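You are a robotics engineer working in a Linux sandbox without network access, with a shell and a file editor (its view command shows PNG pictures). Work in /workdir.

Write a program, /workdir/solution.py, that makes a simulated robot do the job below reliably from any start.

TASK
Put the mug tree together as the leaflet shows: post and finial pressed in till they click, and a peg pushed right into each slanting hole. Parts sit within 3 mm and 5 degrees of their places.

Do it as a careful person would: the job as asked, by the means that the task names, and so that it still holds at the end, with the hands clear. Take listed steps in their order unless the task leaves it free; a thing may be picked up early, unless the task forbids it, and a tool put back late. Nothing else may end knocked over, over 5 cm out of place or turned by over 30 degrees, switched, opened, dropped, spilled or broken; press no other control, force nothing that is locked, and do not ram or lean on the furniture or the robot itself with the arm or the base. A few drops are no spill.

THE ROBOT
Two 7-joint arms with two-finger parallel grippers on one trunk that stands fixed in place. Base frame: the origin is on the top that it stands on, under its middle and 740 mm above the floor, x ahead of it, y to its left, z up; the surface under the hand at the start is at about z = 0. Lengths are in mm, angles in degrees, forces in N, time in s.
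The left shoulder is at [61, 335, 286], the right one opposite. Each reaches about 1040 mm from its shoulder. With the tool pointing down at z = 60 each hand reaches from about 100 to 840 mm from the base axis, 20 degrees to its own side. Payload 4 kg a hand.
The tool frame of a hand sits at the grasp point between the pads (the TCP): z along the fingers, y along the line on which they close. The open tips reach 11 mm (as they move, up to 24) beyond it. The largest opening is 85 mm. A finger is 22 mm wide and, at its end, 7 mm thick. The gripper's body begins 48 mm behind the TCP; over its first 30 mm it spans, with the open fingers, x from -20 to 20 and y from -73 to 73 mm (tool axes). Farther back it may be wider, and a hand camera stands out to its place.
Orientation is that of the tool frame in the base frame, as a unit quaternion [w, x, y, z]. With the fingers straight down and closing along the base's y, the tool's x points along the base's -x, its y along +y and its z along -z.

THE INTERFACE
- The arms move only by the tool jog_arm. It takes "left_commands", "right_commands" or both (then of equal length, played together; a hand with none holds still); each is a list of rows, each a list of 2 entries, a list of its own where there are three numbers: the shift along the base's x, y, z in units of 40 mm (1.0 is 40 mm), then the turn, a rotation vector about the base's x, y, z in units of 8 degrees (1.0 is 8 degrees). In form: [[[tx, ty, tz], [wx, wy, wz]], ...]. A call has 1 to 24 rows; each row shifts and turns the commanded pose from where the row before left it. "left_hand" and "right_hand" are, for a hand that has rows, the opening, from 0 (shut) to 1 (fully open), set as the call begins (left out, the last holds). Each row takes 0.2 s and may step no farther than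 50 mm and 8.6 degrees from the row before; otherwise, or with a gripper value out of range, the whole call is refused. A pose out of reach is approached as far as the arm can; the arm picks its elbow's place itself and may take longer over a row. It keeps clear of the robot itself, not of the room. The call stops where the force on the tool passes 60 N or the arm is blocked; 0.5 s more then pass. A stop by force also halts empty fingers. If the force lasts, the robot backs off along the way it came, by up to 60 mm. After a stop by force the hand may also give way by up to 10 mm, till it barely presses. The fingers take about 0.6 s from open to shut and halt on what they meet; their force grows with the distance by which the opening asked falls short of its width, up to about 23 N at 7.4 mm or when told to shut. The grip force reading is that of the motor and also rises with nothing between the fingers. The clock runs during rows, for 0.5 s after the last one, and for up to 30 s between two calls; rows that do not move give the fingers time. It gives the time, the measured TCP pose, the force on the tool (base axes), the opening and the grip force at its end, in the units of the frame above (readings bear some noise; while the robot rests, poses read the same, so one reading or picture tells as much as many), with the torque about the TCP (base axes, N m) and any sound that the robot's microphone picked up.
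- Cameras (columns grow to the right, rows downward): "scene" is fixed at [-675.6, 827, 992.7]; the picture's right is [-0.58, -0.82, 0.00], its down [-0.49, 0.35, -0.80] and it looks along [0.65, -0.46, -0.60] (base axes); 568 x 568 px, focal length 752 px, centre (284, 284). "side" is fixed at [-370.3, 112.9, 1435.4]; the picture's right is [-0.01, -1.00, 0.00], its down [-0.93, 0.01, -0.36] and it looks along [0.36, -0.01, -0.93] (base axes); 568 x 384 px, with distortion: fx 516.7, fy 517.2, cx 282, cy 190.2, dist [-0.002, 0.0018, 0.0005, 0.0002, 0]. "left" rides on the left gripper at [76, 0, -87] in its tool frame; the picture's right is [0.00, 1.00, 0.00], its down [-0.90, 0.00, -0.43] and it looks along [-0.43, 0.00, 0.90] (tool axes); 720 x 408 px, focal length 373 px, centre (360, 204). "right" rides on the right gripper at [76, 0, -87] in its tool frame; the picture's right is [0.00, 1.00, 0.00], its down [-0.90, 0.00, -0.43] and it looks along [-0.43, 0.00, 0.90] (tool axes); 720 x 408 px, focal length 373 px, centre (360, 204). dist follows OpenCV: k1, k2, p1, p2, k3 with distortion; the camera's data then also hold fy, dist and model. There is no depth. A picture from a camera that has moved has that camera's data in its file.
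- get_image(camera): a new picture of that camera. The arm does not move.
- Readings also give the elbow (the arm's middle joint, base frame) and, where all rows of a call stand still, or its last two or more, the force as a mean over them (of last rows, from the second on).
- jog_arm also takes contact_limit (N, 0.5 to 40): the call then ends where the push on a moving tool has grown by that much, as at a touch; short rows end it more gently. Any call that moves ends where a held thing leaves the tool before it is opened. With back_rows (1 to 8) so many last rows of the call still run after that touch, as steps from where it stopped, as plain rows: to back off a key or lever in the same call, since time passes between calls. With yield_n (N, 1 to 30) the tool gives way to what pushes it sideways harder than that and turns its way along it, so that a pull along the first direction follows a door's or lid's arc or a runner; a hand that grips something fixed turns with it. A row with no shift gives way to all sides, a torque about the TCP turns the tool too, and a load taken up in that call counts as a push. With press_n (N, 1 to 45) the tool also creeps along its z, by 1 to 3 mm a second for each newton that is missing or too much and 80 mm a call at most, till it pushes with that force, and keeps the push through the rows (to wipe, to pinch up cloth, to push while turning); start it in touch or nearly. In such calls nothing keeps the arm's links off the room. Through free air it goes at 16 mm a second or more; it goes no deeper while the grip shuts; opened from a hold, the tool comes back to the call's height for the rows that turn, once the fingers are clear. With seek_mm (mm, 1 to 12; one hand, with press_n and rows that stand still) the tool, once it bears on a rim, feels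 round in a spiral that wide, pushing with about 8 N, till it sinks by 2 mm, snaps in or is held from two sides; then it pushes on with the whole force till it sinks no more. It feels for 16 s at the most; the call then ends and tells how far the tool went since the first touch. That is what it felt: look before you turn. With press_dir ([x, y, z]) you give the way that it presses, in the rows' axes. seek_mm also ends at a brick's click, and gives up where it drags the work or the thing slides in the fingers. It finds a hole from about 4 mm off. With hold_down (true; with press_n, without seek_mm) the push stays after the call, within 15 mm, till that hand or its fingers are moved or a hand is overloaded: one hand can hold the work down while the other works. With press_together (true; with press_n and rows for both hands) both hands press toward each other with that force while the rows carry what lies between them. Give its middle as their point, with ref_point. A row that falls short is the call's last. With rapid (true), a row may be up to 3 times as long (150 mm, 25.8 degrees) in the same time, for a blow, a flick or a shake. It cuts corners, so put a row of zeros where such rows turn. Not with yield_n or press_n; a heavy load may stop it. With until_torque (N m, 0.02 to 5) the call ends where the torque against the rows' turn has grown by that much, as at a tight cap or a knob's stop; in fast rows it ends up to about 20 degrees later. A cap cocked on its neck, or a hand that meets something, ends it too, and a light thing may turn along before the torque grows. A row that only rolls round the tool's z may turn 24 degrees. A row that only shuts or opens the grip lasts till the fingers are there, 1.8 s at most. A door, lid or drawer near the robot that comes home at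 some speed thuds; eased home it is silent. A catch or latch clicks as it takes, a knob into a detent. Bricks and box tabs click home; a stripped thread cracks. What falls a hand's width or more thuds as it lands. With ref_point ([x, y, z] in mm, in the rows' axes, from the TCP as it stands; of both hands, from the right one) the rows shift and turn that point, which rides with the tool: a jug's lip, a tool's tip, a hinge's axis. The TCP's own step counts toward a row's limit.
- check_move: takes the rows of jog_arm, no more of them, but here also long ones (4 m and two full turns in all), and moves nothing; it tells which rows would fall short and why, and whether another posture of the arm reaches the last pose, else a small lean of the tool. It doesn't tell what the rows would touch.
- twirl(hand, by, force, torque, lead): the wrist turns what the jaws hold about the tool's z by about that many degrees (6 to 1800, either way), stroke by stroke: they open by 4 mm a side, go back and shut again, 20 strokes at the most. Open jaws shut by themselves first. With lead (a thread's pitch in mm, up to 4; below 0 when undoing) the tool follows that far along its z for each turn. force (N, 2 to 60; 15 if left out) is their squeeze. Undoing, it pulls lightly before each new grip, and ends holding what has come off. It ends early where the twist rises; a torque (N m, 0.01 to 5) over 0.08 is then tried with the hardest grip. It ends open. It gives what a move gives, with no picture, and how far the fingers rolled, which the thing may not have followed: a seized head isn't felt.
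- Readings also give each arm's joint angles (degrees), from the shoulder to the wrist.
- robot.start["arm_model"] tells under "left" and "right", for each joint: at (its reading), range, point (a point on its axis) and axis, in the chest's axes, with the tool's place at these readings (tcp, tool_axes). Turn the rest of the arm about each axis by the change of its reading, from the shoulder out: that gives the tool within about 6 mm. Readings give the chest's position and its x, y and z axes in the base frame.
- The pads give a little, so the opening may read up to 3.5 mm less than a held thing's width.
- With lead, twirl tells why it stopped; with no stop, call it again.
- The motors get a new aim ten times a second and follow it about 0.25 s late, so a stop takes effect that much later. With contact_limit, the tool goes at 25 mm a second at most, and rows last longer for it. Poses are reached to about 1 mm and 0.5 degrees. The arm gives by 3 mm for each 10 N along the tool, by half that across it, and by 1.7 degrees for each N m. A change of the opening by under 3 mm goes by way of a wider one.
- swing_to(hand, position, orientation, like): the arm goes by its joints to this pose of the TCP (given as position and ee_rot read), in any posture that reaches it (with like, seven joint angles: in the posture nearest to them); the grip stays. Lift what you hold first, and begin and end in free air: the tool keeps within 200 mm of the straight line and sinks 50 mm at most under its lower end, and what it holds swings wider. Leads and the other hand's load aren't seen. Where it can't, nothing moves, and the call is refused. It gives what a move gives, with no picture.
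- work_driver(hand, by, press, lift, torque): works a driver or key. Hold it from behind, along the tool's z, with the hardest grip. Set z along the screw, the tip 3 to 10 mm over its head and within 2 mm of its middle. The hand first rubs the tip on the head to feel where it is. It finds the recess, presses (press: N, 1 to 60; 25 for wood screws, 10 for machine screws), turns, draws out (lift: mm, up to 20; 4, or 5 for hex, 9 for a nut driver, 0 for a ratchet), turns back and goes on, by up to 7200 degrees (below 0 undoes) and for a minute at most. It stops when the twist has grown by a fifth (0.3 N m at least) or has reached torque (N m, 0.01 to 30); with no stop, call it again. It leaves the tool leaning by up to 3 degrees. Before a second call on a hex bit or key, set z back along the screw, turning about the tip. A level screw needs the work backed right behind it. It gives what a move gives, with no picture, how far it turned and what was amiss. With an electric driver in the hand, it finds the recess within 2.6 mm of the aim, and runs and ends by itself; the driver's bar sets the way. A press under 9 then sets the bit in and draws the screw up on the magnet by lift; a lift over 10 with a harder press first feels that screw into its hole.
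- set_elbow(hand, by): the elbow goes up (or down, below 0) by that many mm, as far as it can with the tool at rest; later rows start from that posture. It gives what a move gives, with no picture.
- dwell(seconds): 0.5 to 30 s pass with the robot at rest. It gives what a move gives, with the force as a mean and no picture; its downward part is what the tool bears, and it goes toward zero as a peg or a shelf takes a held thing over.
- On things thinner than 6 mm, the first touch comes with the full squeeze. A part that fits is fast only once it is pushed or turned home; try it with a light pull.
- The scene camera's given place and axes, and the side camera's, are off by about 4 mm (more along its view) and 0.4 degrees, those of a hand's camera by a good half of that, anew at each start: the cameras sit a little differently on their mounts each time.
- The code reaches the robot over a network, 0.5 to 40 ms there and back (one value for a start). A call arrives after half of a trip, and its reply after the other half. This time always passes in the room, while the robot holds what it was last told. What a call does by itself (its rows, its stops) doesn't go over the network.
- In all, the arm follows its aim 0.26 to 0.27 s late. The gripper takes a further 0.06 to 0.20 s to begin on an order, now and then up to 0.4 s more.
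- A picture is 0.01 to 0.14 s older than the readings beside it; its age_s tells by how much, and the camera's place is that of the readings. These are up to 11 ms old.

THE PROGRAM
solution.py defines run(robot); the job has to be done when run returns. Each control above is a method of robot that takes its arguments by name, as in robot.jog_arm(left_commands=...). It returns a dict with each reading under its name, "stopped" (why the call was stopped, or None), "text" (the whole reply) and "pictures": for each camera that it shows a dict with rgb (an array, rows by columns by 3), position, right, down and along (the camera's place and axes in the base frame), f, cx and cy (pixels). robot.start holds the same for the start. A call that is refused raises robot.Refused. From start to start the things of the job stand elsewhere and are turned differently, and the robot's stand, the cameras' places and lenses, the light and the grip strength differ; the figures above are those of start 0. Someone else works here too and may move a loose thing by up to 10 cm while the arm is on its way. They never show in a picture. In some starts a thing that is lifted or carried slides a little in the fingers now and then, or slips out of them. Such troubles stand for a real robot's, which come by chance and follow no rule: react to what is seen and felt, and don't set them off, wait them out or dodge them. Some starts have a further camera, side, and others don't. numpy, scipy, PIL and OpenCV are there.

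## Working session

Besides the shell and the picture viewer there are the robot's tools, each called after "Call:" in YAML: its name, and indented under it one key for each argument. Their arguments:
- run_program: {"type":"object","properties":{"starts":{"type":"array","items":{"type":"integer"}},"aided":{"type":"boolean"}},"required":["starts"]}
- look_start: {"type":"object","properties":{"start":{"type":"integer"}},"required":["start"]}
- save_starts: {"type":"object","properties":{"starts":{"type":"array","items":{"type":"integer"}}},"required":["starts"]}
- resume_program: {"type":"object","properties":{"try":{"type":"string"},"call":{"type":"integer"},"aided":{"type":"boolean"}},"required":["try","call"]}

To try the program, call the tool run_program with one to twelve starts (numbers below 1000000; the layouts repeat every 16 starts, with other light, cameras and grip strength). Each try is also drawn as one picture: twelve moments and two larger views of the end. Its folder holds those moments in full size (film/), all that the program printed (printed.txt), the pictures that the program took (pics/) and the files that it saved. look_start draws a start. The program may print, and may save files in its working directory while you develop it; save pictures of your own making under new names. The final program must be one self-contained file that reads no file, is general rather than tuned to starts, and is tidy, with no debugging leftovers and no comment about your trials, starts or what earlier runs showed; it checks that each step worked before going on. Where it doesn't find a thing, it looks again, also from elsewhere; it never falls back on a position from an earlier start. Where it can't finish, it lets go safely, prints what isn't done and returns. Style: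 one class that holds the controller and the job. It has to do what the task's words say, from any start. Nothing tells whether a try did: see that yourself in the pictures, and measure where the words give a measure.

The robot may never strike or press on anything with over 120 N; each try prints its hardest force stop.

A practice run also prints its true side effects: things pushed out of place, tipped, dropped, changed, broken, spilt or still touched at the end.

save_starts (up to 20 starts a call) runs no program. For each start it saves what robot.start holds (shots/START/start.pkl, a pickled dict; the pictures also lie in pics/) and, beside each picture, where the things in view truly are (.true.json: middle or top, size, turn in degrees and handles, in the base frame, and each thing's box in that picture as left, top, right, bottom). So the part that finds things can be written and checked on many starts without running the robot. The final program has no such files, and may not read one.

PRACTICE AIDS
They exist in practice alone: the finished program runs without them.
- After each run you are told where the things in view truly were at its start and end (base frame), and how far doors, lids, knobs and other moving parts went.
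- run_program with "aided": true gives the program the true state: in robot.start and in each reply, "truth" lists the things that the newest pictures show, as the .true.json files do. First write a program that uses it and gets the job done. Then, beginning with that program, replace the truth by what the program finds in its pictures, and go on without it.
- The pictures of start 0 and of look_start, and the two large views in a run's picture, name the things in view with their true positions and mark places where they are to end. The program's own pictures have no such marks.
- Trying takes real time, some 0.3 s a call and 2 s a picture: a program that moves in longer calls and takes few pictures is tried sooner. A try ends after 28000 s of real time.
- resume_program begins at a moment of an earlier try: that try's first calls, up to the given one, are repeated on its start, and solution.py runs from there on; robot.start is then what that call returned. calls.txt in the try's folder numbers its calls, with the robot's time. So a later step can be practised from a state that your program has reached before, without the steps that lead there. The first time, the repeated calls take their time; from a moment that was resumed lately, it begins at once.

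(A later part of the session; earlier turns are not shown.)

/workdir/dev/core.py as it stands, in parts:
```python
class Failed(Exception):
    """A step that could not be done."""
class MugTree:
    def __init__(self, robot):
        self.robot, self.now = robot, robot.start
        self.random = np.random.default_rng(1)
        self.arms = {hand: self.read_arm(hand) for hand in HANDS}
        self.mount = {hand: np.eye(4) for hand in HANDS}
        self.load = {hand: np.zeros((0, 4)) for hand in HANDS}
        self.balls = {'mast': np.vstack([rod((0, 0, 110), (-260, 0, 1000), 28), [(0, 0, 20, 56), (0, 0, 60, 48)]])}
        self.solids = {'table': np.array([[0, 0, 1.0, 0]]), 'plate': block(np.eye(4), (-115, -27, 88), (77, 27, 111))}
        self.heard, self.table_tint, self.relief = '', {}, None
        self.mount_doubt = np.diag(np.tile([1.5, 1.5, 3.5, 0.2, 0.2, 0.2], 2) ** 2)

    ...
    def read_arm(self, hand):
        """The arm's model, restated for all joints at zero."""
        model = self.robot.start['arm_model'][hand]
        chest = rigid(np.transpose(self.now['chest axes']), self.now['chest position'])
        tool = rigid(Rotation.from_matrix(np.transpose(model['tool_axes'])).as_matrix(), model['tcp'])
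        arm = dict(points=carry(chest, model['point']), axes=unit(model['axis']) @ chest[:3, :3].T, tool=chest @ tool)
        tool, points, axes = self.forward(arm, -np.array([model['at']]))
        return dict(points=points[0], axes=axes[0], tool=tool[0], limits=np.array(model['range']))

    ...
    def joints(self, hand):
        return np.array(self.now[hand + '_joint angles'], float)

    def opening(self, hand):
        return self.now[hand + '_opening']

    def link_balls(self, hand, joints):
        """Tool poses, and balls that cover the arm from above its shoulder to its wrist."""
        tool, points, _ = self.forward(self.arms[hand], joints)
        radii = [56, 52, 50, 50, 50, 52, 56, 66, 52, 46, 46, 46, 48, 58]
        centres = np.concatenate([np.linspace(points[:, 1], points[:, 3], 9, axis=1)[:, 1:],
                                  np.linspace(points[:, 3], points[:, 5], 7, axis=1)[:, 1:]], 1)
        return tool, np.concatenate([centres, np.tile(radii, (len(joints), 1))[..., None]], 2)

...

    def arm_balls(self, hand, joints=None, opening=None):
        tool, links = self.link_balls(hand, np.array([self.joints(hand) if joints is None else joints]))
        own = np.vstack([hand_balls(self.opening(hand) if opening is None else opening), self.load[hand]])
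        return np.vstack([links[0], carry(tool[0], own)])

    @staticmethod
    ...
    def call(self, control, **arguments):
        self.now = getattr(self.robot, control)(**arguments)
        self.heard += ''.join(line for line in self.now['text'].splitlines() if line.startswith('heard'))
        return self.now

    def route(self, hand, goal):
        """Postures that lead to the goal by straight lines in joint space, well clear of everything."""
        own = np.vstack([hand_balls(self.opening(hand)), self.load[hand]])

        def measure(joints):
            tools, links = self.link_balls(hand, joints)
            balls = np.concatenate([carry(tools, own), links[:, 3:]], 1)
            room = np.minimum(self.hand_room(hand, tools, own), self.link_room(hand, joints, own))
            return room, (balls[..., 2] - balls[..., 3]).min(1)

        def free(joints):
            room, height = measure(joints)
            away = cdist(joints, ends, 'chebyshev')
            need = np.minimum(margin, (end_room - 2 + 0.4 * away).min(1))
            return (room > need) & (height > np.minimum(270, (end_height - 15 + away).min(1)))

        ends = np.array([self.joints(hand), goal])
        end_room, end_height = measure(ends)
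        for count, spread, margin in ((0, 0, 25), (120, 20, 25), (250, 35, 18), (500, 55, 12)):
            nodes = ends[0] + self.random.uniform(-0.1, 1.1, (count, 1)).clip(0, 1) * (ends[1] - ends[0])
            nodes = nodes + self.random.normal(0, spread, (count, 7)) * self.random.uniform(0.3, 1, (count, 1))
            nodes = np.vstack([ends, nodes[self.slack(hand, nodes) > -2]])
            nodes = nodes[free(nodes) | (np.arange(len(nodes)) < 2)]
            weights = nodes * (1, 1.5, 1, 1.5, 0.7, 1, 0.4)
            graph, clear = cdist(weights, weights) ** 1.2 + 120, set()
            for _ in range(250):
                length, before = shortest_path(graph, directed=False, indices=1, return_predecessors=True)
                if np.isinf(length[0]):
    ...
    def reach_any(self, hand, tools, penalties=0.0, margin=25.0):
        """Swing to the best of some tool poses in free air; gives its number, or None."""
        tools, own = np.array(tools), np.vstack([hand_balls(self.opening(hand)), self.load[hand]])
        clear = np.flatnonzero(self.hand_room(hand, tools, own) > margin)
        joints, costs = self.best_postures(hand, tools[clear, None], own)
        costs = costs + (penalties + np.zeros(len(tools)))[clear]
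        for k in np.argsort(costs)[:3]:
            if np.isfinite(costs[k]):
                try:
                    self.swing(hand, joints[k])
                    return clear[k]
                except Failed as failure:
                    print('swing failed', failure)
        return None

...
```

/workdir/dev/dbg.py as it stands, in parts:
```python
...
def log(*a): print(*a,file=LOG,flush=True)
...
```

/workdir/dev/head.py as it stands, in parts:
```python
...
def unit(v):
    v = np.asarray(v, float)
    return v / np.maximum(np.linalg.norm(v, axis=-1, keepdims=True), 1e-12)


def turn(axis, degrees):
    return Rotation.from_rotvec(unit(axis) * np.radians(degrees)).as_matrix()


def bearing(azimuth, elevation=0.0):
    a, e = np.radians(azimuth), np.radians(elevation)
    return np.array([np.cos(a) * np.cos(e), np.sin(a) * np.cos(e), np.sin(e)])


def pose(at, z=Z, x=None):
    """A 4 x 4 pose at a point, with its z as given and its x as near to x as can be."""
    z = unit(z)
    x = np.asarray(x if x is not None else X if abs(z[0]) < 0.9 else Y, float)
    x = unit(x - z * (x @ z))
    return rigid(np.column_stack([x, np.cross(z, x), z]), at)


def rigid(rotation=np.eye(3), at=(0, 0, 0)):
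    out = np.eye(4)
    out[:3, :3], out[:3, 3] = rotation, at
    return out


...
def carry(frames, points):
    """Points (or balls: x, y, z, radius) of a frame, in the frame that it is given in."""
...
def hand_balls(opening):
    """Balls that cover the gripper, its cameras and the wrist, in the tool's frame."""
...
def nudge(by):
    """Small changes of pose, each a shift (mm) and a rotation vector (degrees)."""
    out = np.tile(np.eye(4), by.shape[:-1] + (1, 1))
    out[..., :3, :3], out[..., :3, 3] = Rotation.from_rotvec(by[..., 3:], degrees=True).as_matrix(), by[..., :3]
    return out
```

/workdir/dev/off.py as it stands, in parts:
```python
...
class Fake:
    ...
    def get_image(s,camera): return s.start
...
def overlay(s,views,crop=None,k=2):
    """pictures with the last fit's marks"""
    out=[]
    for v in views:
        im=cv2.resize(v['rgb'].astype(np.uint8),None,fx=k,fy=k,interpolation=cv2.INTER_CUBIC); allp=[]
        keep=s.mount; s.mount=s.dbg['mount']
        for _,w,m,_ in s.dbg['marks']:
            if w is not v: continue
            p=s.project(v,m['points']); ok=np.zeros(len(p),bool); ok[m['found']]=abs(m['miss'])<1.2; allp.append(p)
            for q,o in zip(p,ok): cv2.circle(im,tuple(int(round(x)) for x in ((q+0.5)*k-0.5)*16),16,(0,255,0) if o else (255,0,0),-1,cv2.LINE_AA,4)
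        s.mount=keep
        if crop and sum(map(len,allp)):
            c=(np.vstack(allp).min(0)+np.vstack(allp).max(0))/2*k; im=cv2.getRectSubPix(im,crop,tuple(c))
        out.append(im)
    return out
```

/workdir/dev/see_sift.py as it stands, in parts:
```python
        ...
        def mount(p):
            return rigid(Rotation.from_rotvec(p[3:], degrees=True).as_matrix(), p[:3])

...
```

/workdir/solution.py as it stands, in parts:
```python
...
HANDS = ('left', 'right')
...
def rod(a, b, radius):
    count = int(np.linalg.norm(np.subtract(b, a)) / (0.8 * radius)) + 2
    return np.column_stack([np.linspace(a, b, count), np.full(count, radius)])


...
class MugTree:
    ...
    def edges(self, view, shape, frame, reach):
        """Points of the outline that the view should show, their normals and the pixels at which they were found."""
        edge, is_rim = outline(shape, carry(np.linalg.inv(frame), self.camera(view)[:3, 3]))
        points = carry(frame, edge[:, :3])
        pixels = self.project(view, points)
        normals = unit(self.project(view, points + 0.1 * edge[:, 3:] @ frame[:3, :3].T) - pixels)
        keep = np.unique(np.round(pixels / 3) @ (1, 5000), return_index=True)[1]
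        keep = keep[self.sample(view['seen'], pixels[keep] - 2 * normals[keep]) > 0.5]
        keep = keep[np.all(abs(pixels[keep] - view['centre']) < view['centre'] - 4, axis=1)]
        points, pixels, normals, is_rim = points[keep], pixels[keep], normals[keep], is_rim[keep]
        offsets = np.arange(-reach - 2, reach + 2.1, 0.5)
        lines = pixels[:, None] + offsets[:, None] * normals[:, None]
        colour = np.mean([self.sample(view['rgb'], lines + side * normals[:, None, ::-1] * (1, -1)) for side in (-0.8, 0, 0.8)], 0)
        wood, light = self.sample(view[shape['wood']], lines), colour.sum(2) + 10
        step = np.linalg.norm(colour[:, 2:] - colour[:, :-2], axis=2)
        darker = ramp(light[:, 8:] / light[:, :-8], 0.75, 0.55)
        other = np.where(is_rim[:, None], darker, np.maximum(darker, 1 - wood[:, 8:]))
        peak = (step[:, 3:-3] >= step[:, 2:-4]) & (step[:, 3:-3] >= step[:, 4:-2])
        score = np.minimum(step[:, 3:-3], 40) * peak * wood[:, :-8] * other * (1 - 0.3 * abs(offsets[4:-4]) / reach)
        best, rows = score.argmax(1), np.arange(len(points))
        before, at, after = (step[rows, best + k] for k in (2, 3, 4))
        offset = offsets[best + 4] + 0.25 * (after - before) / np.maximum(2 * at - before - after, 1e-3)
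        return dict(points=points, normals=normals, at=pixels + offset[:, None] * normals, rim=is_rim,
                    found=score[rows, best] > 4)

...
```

View /workdir/v/m.png

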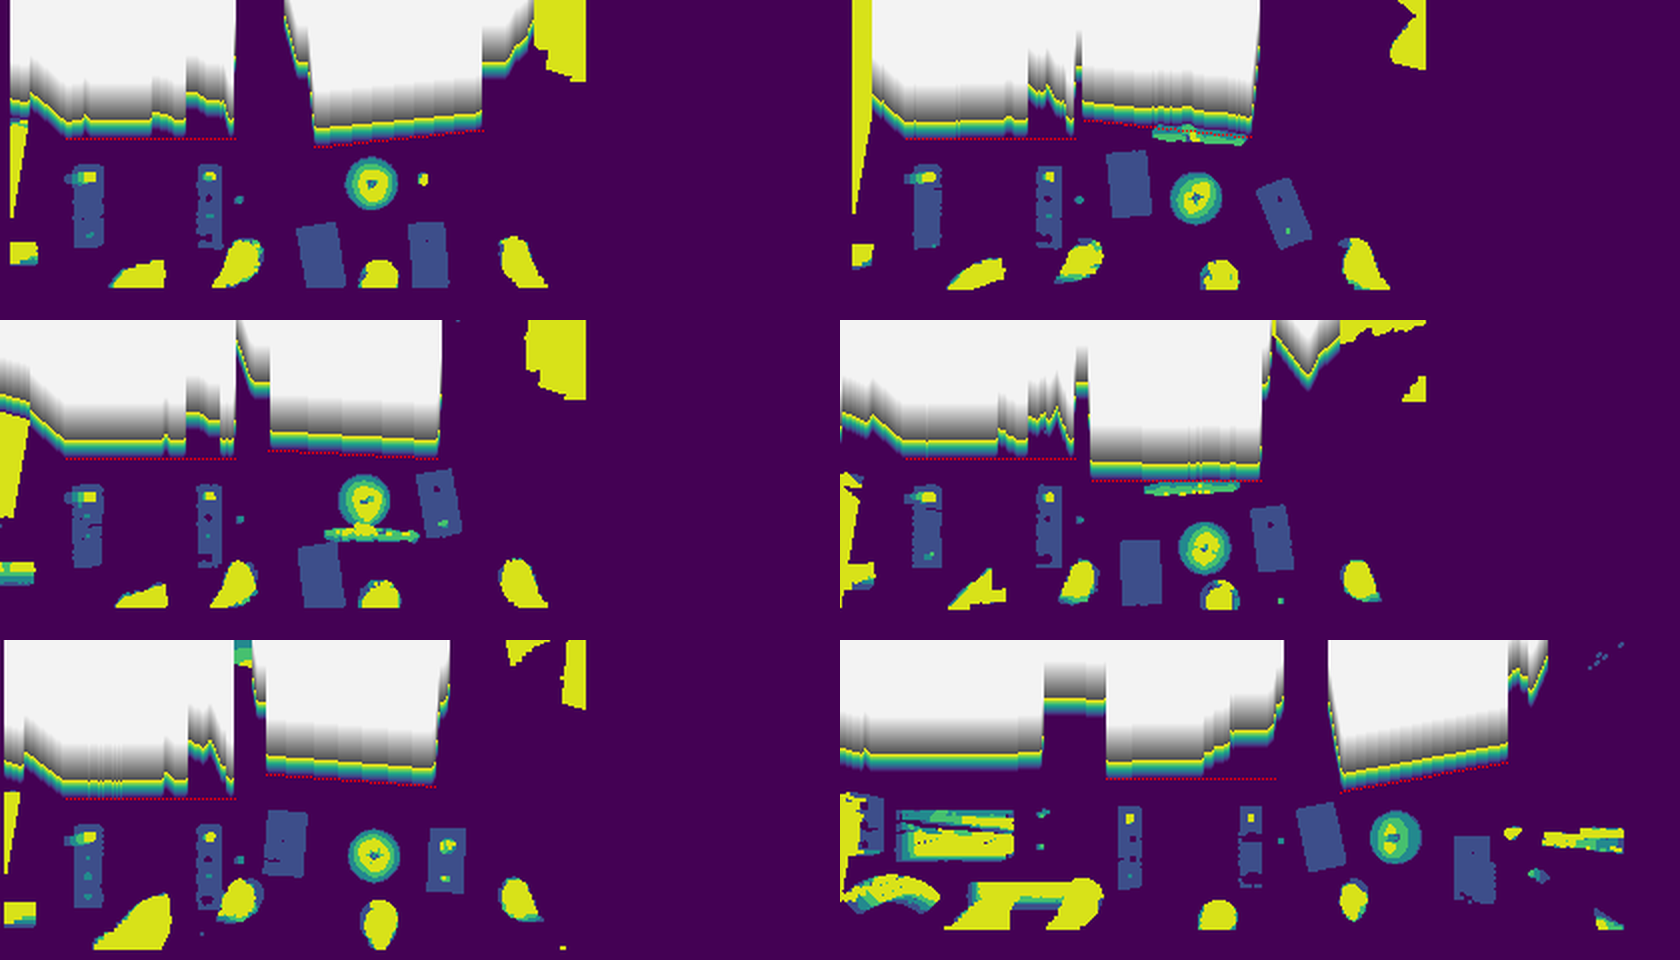

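```bash
cd /workdir && cat > dev/shapes.py <<'E'


def ramp(value, zero, one):
    return np.clip((value - zero) / (one - zero), 0, 1)


def girth(shape, heights):
    return np.interp(heights, *shape['profile'], left=-1, right=-1)


def turned(name, wood, profile, grasps=()):
    """A part off the lathe, from the (height, radius) corners of its profile; its z runs up from its lower end.

    Each of its grasps is a height, the width there and the angles by which the tool may lean from its axis."""
    corners = np.array([(profile[0][0], 0), *profile, (profile[-1][0], 0)], float)
    rings = np.vstack([np.column_stack([np.linspace(a, b, count), np.tile(unit(b - a), (count, 1))])
                       for a, b in zip(corners, corners[1:]) for count in [int(np.linalg.norm(b - a) / 1.5) + 2]])
    height, radius, rise, spread = rings.T[..., None, None]
    spokes = np.array([bearing(angle) for angle in range(0, 361, 6)])
    length = corners[-1, 0]
    shape = dict(name=name, wood=wood, profile=corners[1:-1].T, length=length, grasps=grasps, rims=np.zeros((0, 9)),
                 skin=np.concatenate([radius * spokes + height * Z, rise * spokes - spread * Z], 2))
    heights = np.arange(4, length - 3, max(6, length / 25))
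    radii = np.minimum(girth(shape, heights), np.minimum(heights, length - heights) + 3).clip(0, 22)
    disc = [(*(ring * spoke + 11 * Z), 12) for ring in (35, 55) for spoke in spokes[1::2] if ring < corners[1, 1]]
    return dict(shape, balls=np.vstack([np.column_stack([heights[:, None] * Z, radii]), *disc]))


def drilled(shape, holes, radius):
    """The shape with the rims of holes (poses at their mouths): points, tangents and the surface's normals."""
    rims = [shape['rims']]
    for hole in holes:
        points = carry(hole, [radius * bearing(angle) for angle in range(0, 360, 10)])
        normals = np.tile(Z, (len(points), 1))
        if hole[2, 2] < 0.99:
            for _ in range(4):
                points += hole[:3, 2] * (BARREL - np.hypot(*points[:, :2].T))[:, None]
            normals = unit(points * (1, 1, 0))
        rims.append(np.hstack([points, unit(np.roll(points, 1, 0) - np.roll(points, -1, 0)), normals]))
    return dict(shape, rims=np.vstack(rims))


def outline(shape, eye):
    """The points of a shape's outline as seen from the eye, the ways that lead off the wood, and which are rims."""
    skin = shape['skin']
    facing = (skin[..., 3:] * (eye - skin[..., :3])).sum(2)
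    found = []
    for a, b in ((np.s_[1:], np.s_[:-1]), (np.s_[:, 1:], np.s_[:, :-1])):
        cut = facing[a] * facing[b] < 0
        share = facing[a][cut] / (facing[a][cut] - facing[b][cut])
        found.append(skin[a][cut] + share[:, None] * (skin[b][cut] - skin[a][cut]))
    edge, rims = np.vstack(found), shape['rims']
    rims = rims[(unit(eye - rims[:, :3]) * rims[:, 6:]).sum(1) > 0.3]
    rims = np.hstack([rims[:, :3], np.cross(rims[:, 3:6], unit(eye - rims[:, :3]))])
    steps = np.geomspace(1.5, 260, 70)
    kept = []
    for points, ahead in ((edge, np.append(steps, -steps)), (rims, steps)):
        ray = points[:, None, :3] + unit(eye - points[:, None, :3]) * ahead[:, None]
        kept.append(points[~(np.hypot(ray[..., 0], ray[..., 1]) < girth(shape, ray[..., 2]) - 0.2).any(1)])
    return np.vstack(kept), np.repeat([False, True], [len(points) for points in kept])


def body(shape, frame, pivot, doubt):
    """A shape at a pose that may be off by a doubt: shifts (mm) along and turns (degrees) about the pivot's axes."""
    return dict(shape=shape, frame=frame, pivot=pivot, doubt=np.array(doubt, float))


# The kit, as heights above the table in the finished tree or above a part's lower end.
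LEAFLET_HEIGHT, LEAFLET_LEAN = 270.0, 27.0
BARREL, SLANT, TOP = 19.0, 35.0, 246.0
FOOT_PROFILE = [(0, 62), (3, 66), (11.7, 66), (17.6, 62.3), (22, 55)]
STEM_PROFILE = [(22.01, 22), (27, 22), (50, 13.5), (71, 19), (109.3, 19), (115.7, 14.2), (119.3, 14.2), (125.5, 19),
                (163.3, 19), (170.4, 14.2), (174, 14.2), (181.5, 19), (217, 19), (223.6, 14.6), (TOP, 13.5)]
FOOT = turned('foot', 'cherry', FOOT_PROFILE)
TRUNK = turned('tree', 'cherry', FOOT_PROFILE + STEM_PROFILE)
POST = turned('post', 'cherry', [(0, 8.5), (1, 9.7), (16, 9.7)] + [(z - 6, radius) for z, radius in STEM_PROFILE],
              [(198, 38, (15, 0, 30, 45)), (138, 38, (60, 75, 90, -75, -90))])
PEG = turned('peg', 'maple', [(0, 3.8), (1, 4.75), (22, 4.75), (29, 6.5), (70, 6.5), (75, 5.5), (80, 8), (85, 8), (89, 3.5)],
             [(76, 16, (30, 45, 15)), (62, 13, (45, 60, 75))])
FINIAL = turned('finial', 'maple', [(0, 3.9), (1, 4.85), (10, 4.85), (10.01, 12.5), (13, 12.5), (17, 8.7), (24, 14),
                                    (36, 14), (47, 1.5)], [(44, 28, (30, 15, 45, 0)), (32, 28, (45, 60, 75))])

# The leaflet's steps in their order: the part, its hole's mouth in the tree, and the hole's depth and radius.
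STEPS = {'post': dict(shape=POST, hole=rigid(at=22 * Z), depth=16.0, radius=10.0)}
STEPS.update({f'{level} peg {1 + side}': dict(
    shape=PEG, hole=pose(BARREL * bearing(angle) + (97.4 + 54 * k) * Z, bearing(angle, SLANT), Z), depth=17.4, radius=4.9)
    for k, level in enumerate(('lower', 'middle', 'upper')) for side, angle in enumerate((60 * k, 60 * k + 180))})
STEPS['finial'] = dict(shape=FINIAL, hole=rigid(at=TOP * Z), depth=10.0, radius=4.9)
PEG_STEPS = [step for step in STEPS if STEPS[step]['shape'] is PEG]
E
cat > dev/see.py <<'E'

    # ---------------------------------------------------------------- pictures

    def look(self, hand):
        self.call('dwell', seconds=0.5)
        return self.view(hand, self.robot.get_image(camera=hand)['pictures'][hand])

    def view(self, hand, picture):
        """A hand camera's picture, sorted into kinds of stuff, with how far it sees before it meets the robot."""
        axes = Rotation.from_matrix(np.column_stack([picture['right'], picture['down'], picture['along']]))
        view = dict(hand=hand, given=rigid(axes.as_matrix(), picture['position']), focal=picture['f'],
                    centre=np.array([picture['cx'], picture['cy']]) - 0.5, rgb=picture['rgb'].astype(np.float32))
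        smooth = cv2.GaussianBlur(view['rgb'], (0, 0), 0.7) + 2
        tint = np.log(smooth[..., ::2] / smooth[..., 1:2])
        if hand not in self.table_tint:
            cells = self.sample(np.dstack([tint, smooth[..., 1]]), self.project(view, CELLS[20:100, 130:330]))
            cells = cells[cells[..., 2] > 50][:, :2]
            blue = cells[:, 1] - cells[:, 0]
            self.table_tint[hand] = np.median(cells[blue > np.percentile(blue, 90) - 0.12], axis=0)
        red, blue = np.moveaxis(tint - self.table_tint[hand], 2, 0)
        warm, yellow = red - 0.18, -0.17 - blue
        depth, hue = np.hypot(warm, yellow), np.degrees(np.arctan2(warm, yellow))
        lit = ramp(smooth.max(2), 25, 45)
        view['light'] = smooth.sum(2)
        view['table'] = ramp(np.hypot(red, blue), 0.14, 0.09) * lit
        view['paper'] = ramp(depth, 0.14, 0.09) * ramp(smooth[..., 1], 70, 100)
        view['cherry'] = ramp(depth, 0.25, 0.38) * ramp(abs(hue - 47), 12, 8) * lit
        view['oak'] = ramp(depth, 0.30, 0.38) * ramp(abs(hue - 31), 9, 5) * lit
        view['maple'] = ramp(abs(depth - 0.26), 0.16, 0.10) * ramp(abs(hue - 19), 15, 9) * lit
        fingers = hand_balls(self.opening(hand))
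        robot = np.vstack([carry(self.tool(hand), fingers[fingers[:, 2] > -65]), self.arm_balls(hand)[:8],
                           self.arm_balls(self.other(hand), empty=True), *map(self.stand_balls, HANDS),
                           self.balls['mast'], rod((-90, 0, 100), (58, 0, 100), 32)])
        robot = carry(np.linalg.inv(self.camera(view)), robot)
        pixels = np.stack(np.meshgrid(*(np.arange(1.5, size, 4) for size in lit.shape[::-1])), 2)
        along = unit(np.insert(pixels - view['centre'], 2, view['focal'], 2)) @ robot[:, :3].T
        hit = (along > 0) & ((robot[:, :3] ** 2).sum(1) - along ** 2 < robot[:, 3] ** 2)
        sight = np.where(hit, along, 5000).min(2).astype(np.float32)
        view['sight'] = cv2.resize(sight, lit.shape[::-1], interpolation=cv2.INTER_NEAREST)
        return view

    def camera(self, view):
        return view['given'] @ self.mount[view['hand']]

    def project(self, view, points):
        local = carry(np.linalg.inv(self.camera(view)), points)
        pixels = view['centre'] + view['focal'] * local[..., :2] / np.maximum(local[..., 2:], 20)
        return np.where(local[..., 2:] > 20, pixels, -99)

    @staticmethod
    def sample(image, pixels):
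        flat = np.asarray(pixels, np.float32).reshape(-1, 2)
        values = cv2.remap(image, np.resize(flat, (len(flat) // 1000 + 1, 1000, 2)), None, cv2.INTER_LINEAR)
        return values.reshape((-1,) + image.shape[2:])[:len(flat)].reshape(pixels.shape[:-1] + image.shape[2:])

    def look_up(self, view, kind, points):
        """How much of a kind of stuff shows at points, and whether the view could show these points at all."""
        pixels = self.project(view, points)
        seen = self.sample(view['sight'], pixels) > np.linalg.norm(points - self.camera(view)[:3, 3], axis=-1)
        return self.sample(view[kind], pixels) * seen, seen

    def edges(self, view, shape, frame, reach):
        """Points of the outline that the view should show, their normals and the pixels at which they were found."""
        edge, is_rim = outline(shape, carry(np.linalg.inv(frame), self.camera(view)[:3, 3]))
        points = carry(frame, edge[:, :3])
        pixels = self.project(view, points)
        normals = unit(self.project(view, points + 0.1 * edge[:, 3:] @ frame[:3, :3].T) - pixels)
        keep = np.unique(np.round(pixels / 3) @ (1, 5000), return_index=True)[1]
        keep = keep[self.look_up(view, 'light', points[keep])[1]]
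        keep = keep[np.all(abs(pixels[keep] - view['centre']) < view['centre'] - 4, axis=1)]
        distance = np.linalg.norm(points.mean(0) - self.camera(view)[:3, 3])
        points, pixels, normals, is_rim = points[keep], pixels[keep], normals[keep], is_rim[keep]
        reach = np.clip(reach * view['focal'] / distance, 2, 25)
        offsets = np.arange(-reach - 2, reach + 2.1, 0.5)
        lines, across = pixels[:, None] + offsets[:, None] * normals[:, None], normals[:, None, ::-1] * (1, -1)
        colour = np.mean([self.sample(view['rgb'], lines + side * across) for side in (-0.8, 0, 0.8)], 0)
        wood, light = self.sample(view[shape['wood']], lines), colour.sum(2) + 10
        step = np.linalg.norm(colour[:, 2:] - colour[:, :-2], axis=2)
        darker = ramp(light[:, 8:] / light[:, :-8], 0.75, 0.55)
        other = np.where(is_rim[:, None], darker, np.maximum(darker, 1 - wood[:, 8:]))
        peak = (step[:, 3:-3] >= step[:, 2:-4]) & (step[:, 3:-3] >= step[:, 4:-2])
        score = np.minimum(step[:, 3:-3], 40) * peak * wood[:, :-8] * other * (1 - 0.3 * abs(offsets[4:-4]) / reach)
        best, rows = score.argmax(1), np.arange(len(points))
        before, at, after = (step[rows, best + k] for k in (2, 3, 4))
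        offset = offsets[best + 4] + 0.25 * (after - before) / np.maximum(2 * at - before - after, 1e-3)
        found = score[rows, best] > 4
        return dict(points=points[found], normals=normals[found], at=(pixels + offset[:, None] * normals)[found],
                    rim=is_rim[found], expected=len(points), reach=reach)

    def fit(self, views, bodies, reaches=(8, 5, 3, 1.5, 0.8), learn=False):
        """Fit the bodies' outlines to the views, along with the cameras' mounts, looking so many mm for each edge.

        Gives their poses and the share of each outline that was found."""
        size, mounts = 12 + 7 * len(bodies), dict(self.mount)
        prior = np.diag(np.concatenate([np.zeros(12)] + [np.append(part['doubt'], 0.4) ** -2.0 for part in bodies]))
        prior[:12, :12] = np.linalg.inv(self.mount_doubt)
        state, pivots = np.zeros(size), [part['pivot'] for part in bodies]
        holds = [np.linalg.inv(part['pivot']) @ part['frame'] for part in bodies]
        for reach in reaches:
            marks = [(k, view, self.edges(view, part['shape'], pivots[k] @ holds[k], reach), np.linalg.inv(pivots[k]))
                     for k, part in enumerate(bodies) for view in views]
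            for _ in range(3):
                normal, slope, tally = prior.copy(), prior @ state, np.zeros((len(bodies), 2))
                for k, view, mark, inverse in marks:
                    first, own = 6 * HANDS.index(view['hand']), 12 + 7 * k
                    points, between = carry(inverse, mark['points']), np.linalg.inv(self.camera(view)) @ pivots[k]
                    local, normals = carry(between, points), mark['normals']
                    plane = local[:, :2] / local[:, 2:]
                    miss = ((view['centre'] + view['focal'] * plane - mark['at']) * normals).sum(1) + state[own + 6]
                    pull = np.column_stack([normals, -(plane * normals).sum(1)]) * view['focal'] / local[:, 2:]
                    own_pull, jac = pull @ between[:3, :3], np.zeros((len(miss), size))
                    jac[:, first:first + 6] = -np.hstack([pull, np.radians(np.cross(local, pull))])
                    jac[:, own:own + 7] = np.column_stack([own_pull, np.radians(np.cross(points, own_pull)), miss * 0 + 1])
                    weight = np.where(mark['rim'], 2, 100 / max(len(miss), 25)) / (1 + (miss / (0.3 * mark['reach'] + 0.3)) ** 2) ** 2
                    normal += jac.T @ (jac * weight[:, None])
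                    slope += jac.T @ (miss * weight)
                    tally[k] += (abs(miss) < 1.2).sum(), mark['expected']
                    mark['miss'] = miss  # DEV
                state -= np.linalg.solve(normal, slope)
                self.mount = {hand: mounts[hand] @ nudge(state[6 * k:6 * k + 6]) for k, hand in enumerate(HANDS)}
                pivots = [part['pivot'] @ nudge(state[12 + 7 * k:18 + 7 * k]) for k, part in enumerate(bodies)]
        shares = tally[:, 0] / np.maximum(tally[:, 1], 30)
        self.dbg = dict(marks=marks, state=state, tally=tally, mount=self.mount, sd=np.sqrt(np.diag(np.linalg.inv(normal))))  # DEV
        if learn and shares.min() > 0.5:
            self.mount_doubt = np.linalg.inv(normal)[:12, :12] + np.diag(np.tile([0.25] * 3 + [0.05] * 3, 2) ** 2)
        else:
            self.mount = mounts
        return [pivot @ hold for pivot, hold in zip(pivots, holds)], shares
E
cat > dev/find.py <<'E'

    # ---------------------------------------------------------------- finding things

    def match(self, views, shape, frames):
        """For each of many poses: how much more of the shape's wood shows inside its outline than around it."""
        heights = np.linspace(0.04, 0.96, 12) * shape['length']
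        radii, axes = girth(shape, heights)[:, None], frames[:, None, :3, 2]
        spine = frames[:, None, :3, 3] + heights[:, None] * axes
        ends = frames[:, None, :3, 3] + np.repeat([-5, shape['length'] + 5], 3)[:, None] * axes
        sums = np.zeros((2, 2, len(frames)))
        for view in views:
            side = unit(np.cross(axes, spine - self.camera(view)[:3, 3]))
            inside = np.hstack([spine + way * radii * side for way in (-0.65, 0.65)])
            around = np.hstack([spine + way * (1.15 * radii + 3) * side for way in (-1, 1)] + [ends])
            sums += [np.sum(self.look_up(view, shape['wood'], points), 2) for points in (inside, around)]
        return sums[0, 0] / np.maximum(sums[0, 1], 10) - sums[1, 0] / np.maximum(sums[1, 1], 1)

    def search(self, views, part, widen=1.0, tries=150):
        """The body at the pose that matches best within its doubt, and how well that matches."""
        best, hold = np.zeros(6), np.linalg.inv(part['pivot']) @ part['frame']
        for scale in np.array([1, 0.5, 0.25]) * widen:
            changes = np.vstack([best, best + self.random.normal(0, scale, (tries, 6)) * part['doubt']])
            scores = self.match(views, part['shape'], part['pivot'] @ nudge(changes) @ hold)
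            scores -= 0.02 * np.linalg.norm(changes / part['doubt'], axis=1)
            best = changes[scores.argmax()]
        pivot = part['pivot'] @ nudge(best)
        return dict(part, pivot=pivot, frame=pivot @ hold), scores.max()

    def agreement(self, views, kind, height, least=2):
        """For each cell of the map, the share of the views that show this stuff at that height over it."""
        total, count = np.sum([self.look_up(view, kind, CELLS + height * Z) for view in views], 0)
        return total / np.maximum(count, least)

    def find_foot(self, views, ground):
        radius = np.hypot(*np.mgrid[-16:17, -16:17]) * CELL
        disc, ring = radius < 60, abs(radius - 75) < 5
        cherry = self.agreement(views, 'cherry', 12, len(views) / 3)
        score = cv2.filter2D(cherry, -1, disc / disc.sum() - 0.5 * ring / ring.sum()) * ground
        return CELLS.reshape(-1, 3)[score.argmax()] if score.max() > 0.4 else None

    def chart(self, views):
        """Map the walls and the leaflets; gives the heights of all else on the table, and where that may be."""
        def shown(kind, height):
            return np.any([self.look_up(view, kind, CELLS + height * Z)[0] > 0.7 for view in views], 0)

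        def patches(mask, least):
            labels = ndimage.label(ndimage.binary_opening(mask))[0]
            return (np.bincount(labels.ravel())[labels] * CELL ** 2 > least) & (labels > 0)

        self.bare |= patches(shown('table', 0), 20000)
        self.paper |= shown('paper', 0)
        xs, ys = (np.percentile(values, (0.1, 99.9)) for values in CELLS[self.bare, :2].T)
        self.fence(xs[1], *ys)
        x, y = CELLS[..., 0], CELLS[..., 1]
        table = (x > xs[0] + 10) & (y > ys[0] + 10) & (y < ys[1] - 10)
        leaflets = patches(self.paper & ~self.bare & table & (x > xs[0] + 200) & (x < xs[1] - 20), 8000)
        behind = ndimage.grey_closing(np.cumsum(np.cumsum(leaflets, 0) > 0, 0) * CELL, (1, 41))
        self.leaflets = np.clip((behind - CELL / 2) / np.tan(np.radians(LEAFLET_LEAN)), 0, LEAFLET_HEIGHT)
        heights = np.full(x.shape, 80.0)
        for height in (60, 40, 20, 0):
            heights[shown('table', height) | shown('paper', height) | (shown('oak', height) & (height > 0))] = height
        ground = table & (behind == 0)
        return ndimage.grey_opening(heights * ground, 2), ground

    def fence(self, front, right, left):
        self.solids.update(front=np.array([[-1.0, 0, 0, -front]]), right=np.array([[0, 1.0, 0, right]]),
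                           left=np.array([[0, -1.0, 0, -left]]))

    def set_relief(self, heights):
        """Tabulate the distance from the leaflets and from the low things that are no part of the tree."""
        for name in ['tree', *self.loose]:
            balls = self.balls.get(name, np.zeros((0, 4)))
            for ball in balls[balls[:, 2] < 80]:
                under = np.linalg.norm(CELLS[..., :2] - ball[:2], axis=2) < ball[3] + 7
                heights = np.where(under, 0, heights)
        levels = np.arange(0, LEAFLET_HEIGHT + 3 * CELL, CELL)
        free = levels + CELL / 2 > np.maximum(heights, self.leaflets)[..., None]
        self.relief = (ndimage.distance_transform_edt(free, CELL) - 0.6 * CELL).astype(np.float32)

    def candidates(self, views, shape, ground):
        """Likely poses of parts of a shape that stand or lie on this ground, each with how well it fits."""
        length, thick = shape['length'], shape['profile'][1].max()
        for height, standing in ((min(0.8 * length, 85), True), (thick, False), (thick + 15, False)):
            labels, count = ndimage.label((self.agreement(views, shape['wood'], height) > 0.6) & ground, np.ones((3, 3)))
            for points in (CELLS[labels == label + 1] for label in range(count)):
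                centre = points.mean(0)
                if standing:
                    guesses = [body(shape, rigid(at=centre + 3 * Z), rigid(at=centre), (4, 4, 3, 0.7, 0.7, 0.1))]
                elif len(points) * CELL ** 2 > 0.4 * length * thick:
                    along = np.linalg.svd(points - centre, full_matrices=False)[2][0]
                    pivots = [pose(centre + height * Z, way, Z) for way in (along, -along)]
                    guesses = [body(shape, pivot @ rigid(at=-length / 2 * Z), pivot, (3, 4, length / 12, 6, 4, 0.1))
                               for pivot in pivots]
                else:
                    continue
                for guess, score in (self.search(views, guess, tries=60) for guess in guesses):
                    if score > 0.25:
                        (frame,), (share,) = self.fit(views, [guess], (6, 4, 2))
                        yield share + score / 2 + 0.1 * standing, frame

    def find_parts(self, views, ground):
        """Find the loose parts that are still wanted."""
        ground = ground & (np.linalg.norm(CELLS - self.tree[:3, 3] * (1, 1, 0), axis=2) > 69)
        wanted = [STEPS[step]['shape']['name'] for step in STEPS if step not in self.done]
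        for part in [*self.held.values(), *self.loose.values()]:
            if part['shape']['name'] in wanted:
                wanted.remove(part['shape']['name'])
        found = [(score, shape, frame) for shape in (POST, PEG, FINIAL) if shape['name'] in wanted
                 for score, frame in self.candidates(views, shape, ground)]
        for score, shape, frame in sorted(found, key=lambda entry: -entry[0]):
            balls = carry(frame, shape['balls'])
            known = np.vstack([self.balls[name] for name in ['tree', *self.loose]])
            apart = cdist(balls[:, :3], known[:, :3]) - known[:, 3]
            if score > 0.65 and shape['name'] in wanted and apart.min() > -2 and balls[:, 2].min() > 0:
                wanted.remove(shape['name'])
                self.note(f"{shape['name']} {len(self.loose)}", shape, frame)
        return not wanted

    def note(self, name, shape, frame):
        self.loose[name], self.balls[name] = dict(shape=shape, frame=frame), carry(frame, shape['balls'])

    # ---------------------------------------------------------------- the tree

    def hole(self, step, tree=None):
        return (self.tree if tree is None else tree) @ STEPS[step]['hole']

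    def seat(self, step, tree=None):
        return self.hole(step, tree) @ rigid(at=-STEPS[step]['depth'] * Z)

    def set_tree(self, frame):
        self.tree = frame
        parts = [carry(frame, (TRUNK if 'post' in self.done else FOOT)['balls'])]
        for step in self.done - {'post'}:
            sag = rigid(turn(Y, -4 * (step in PEG_STEPS)))
            parts.append(carry(self.seat(step) @ sag, STEPS[step]['shape']['balls']))
        self.balls['tree'] = np.vstack(parts)

    def tree_body(self, tilt=0.1):
        """The tree as it stands, with its open holes."""
        shape = TRUNK if 'post' in self.done else FOOT
        for step in STEPS.keys() - self.done if 'post' in self.done else ['post']:
            shape = drilled(shape, [STEPS[step]['hole']], STEPS[step]['radius'])
        upright = pose(self.tree[:3, 3] * (1, 1, 0), Z, self.tree[:3, 0])
        return body(shape, upright, upright, (4, 4, 0.2, tilt, tilt, 4))

    def find_turn(self, views, span):
        """The tree's pose at the turn within a span that shows the most holes or pegs where they belong."""
        trees = self.tree @ nudge(np.outer(np.arange(-span, span + 1, 1.5), np.eye(6)[5]))
        scores = np.zeros(len(trees))
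        for view, step in itertools.product(views, PEG_STEPS):
            holes = self.hole(step, trees)
            mouths, outward = holes[:, :3, 3], unit(holes[:, :3, 2] * (1, 1, 0))
            facing = ramp((unit(self.camera(view)[:3, 3] - mouths) * outward).sum(1), 0.15, 0.4)
            inside = self.look_up(view, 'light', carry(holes, [(0, 0, 0), (0, 3, 0), (0, -3, 0)]))[0]
            around = np.minimum(*(self.look_up(view, 'light', mouths + rise * Z)[0] for rise in (-10, 10)))
            scores += facing * ramp(inside / (around[:, None] + 1), 0.8, 0.4).mean(1) * (inside.min(1) > 0)
            if step in self.done:
                scores += self.look_up(view, 'maple', carry(holes, [(-0.09 * z, 0, z) for z in (15, 30, 45, 60)]))[0].mean(1) / 2
        if scores.max() < 0.4:
            raise Failed('the holes of the post are not to be seen')
        return trees[ndimage.uniform_filter1d(scores, 3).argmax()]

    def locate_tree(self, views, span=0, learn=False):
        """Fit the tree near where it is thought to be, first looking for its turn within a span of degrees."""
        if span and 'post' in self.done:
            (self.tree,), _ = self.fit(views, [dict(self.tree_body(), shape=TRUNK)], (12, 6, 3))
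            self.tree = self.find_turn(views, span)
        (frame,), (share,) = self.fit(views, [self.tree_body()], learn=learn)
        if share < 0.35:
            raise Failed('the tree is not where it was')
        self.set_tree(frame)

    def in_hole(self, views, step):
        """The pose of the part that is in a step's hole, if one is."""
        seat = self.seat(step) @ rigid(turn(Y, -5 * (step in PEG_STEPS)))
        lean = 3 if step in PEG_STEPS else 0.7
        guess, score = self.search(views, body(STEPS[step]['shape'], seat, seat, (0.5, 0.5, 4, lean, lean, 0.1)))
        (frame,), (share,) = self.fit(views, [guess], (4, 2, 1))
        return frame if score > 0.25 and share > 0.35 else None

    def short_of(self, step, frame):
        """How far a part is from the bottom of a step's hole."""
        return (frame - self.seat(step))[:3, 3] @ self.seat(step)[:3, 2]
E
python3 - <<'E'
t=open('/workdir/dev/core.py').read()
t=t.replace("""        self.load = {hand: np.zeros((0, 4)) for hand in HANDS}
""","")
t=t.replace("""        self.heard, self.table_tint, self.relief = '', {}, None
""","""        self.heard, self.table_tint, self.relief, self.leaflets = '', {}, None, None
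        self.bare, self.paper = np.zeros((2, *CELLS.shape[:2]), bool)
        self.tree, self.done, self.loose, self.held, self.holder = None, set(), {}, {}, None
""")
t=t.replace("""    def arm_balls(self, hand, joints=None, opening=None):
        tool, links = self.link_balls(hand, np.array([self.joints(hand) if joints is None else joints]))
        own = np.vstack([hand_balls(self.opening(hand) if opening is None else opening), self.load[hand]])
        return np.vstack([links[0], carry(tool[0], own)])
""","""    def riders(self, hand):
        \"\"\"Balls that cover the hand and what it carries, in the tool's frame.\"\"\"
        part = self.held.get(hand)
        load = [carry(np.linalg.inv(part['grasp']), part['shape']['balls'])] if part else []
        return np.vstack([hand_balls(self.opening(hand)), *load])

    def arm_balls(self, hand, empty=False):
        links = self.link_balls(hand, self.joints(hand)[None])[1][0]
        return np.vstack([links, carry(self.tool(hand), hand_balls(self.opening(hand)) if empty else self.riders(hand))])
""")
t=t.replace("own = np.vstack([hand_balls(self.opening(hand)), self.load[hand]])","own = self.riders(hand)")
t=t.replace("np.array(tools), np.vstack([hand_balls(self.opening(hand)), self.load[hand]])","np.array(tools), self.riders(hand)")
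t=t.replace("np.minimum(270, (end_height","np.minimum(floor, (end_height")
t=t.replace("        end_room, end_height = measure(ends)\n","        end_room, end_height = measure(ends)\n        floor = 280 if self.relief is None else 185\n")
open('/workdir/dev/core.py','w').write(t)
E
grep -n "load" dev/core.py; sed -n '/def reach_any/,$p' dev/core.py
```

```text
125:        load = [carry(np.linalg.inv(part['grasp']), part['shape']['balls'])] if part else []
126:        return np.vstack([hand_balls(self.opening(hand)), *load])
    def reach_any(self, hand, tools, penalties=0.0, margin=25.0):
        """Swing to the best of some tool poses in free air; gives its number, or None."""
        tools, own = np.array(tools), self.riders(hand)
        clear = np.flatnonzero(self.hand_room(hand, tools, own) > margin)
        joints, costs = self.best_postures(hand, tools[clear, None], own)
        costs = costs + (penalties + np.zeros(len(tools)))[clear]
        for k in np.argsort(costs)[:3]:
            if np.isfinite(costs[k]):
                try:
                    self.swing(hand, joints[k])
                    return clear[k]
                except Failed as failure:
                    print('swing failed', failure)
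        return None

    def viewpoint(self, hand, target, towards, distance, up):
        """The tool pose whose camera sees the target in the upper middle of its picture."""
        camera = pose(target + distance * unit(towards), -unit(towards), np.cross(-np.asarray(up, float), -unit(towards)))
        camera = camera @ rigid(turn(X, -8))
        return camera @ np.linalg.inv(rigid(CAMERA_AXES, CAMERA_AT))
```

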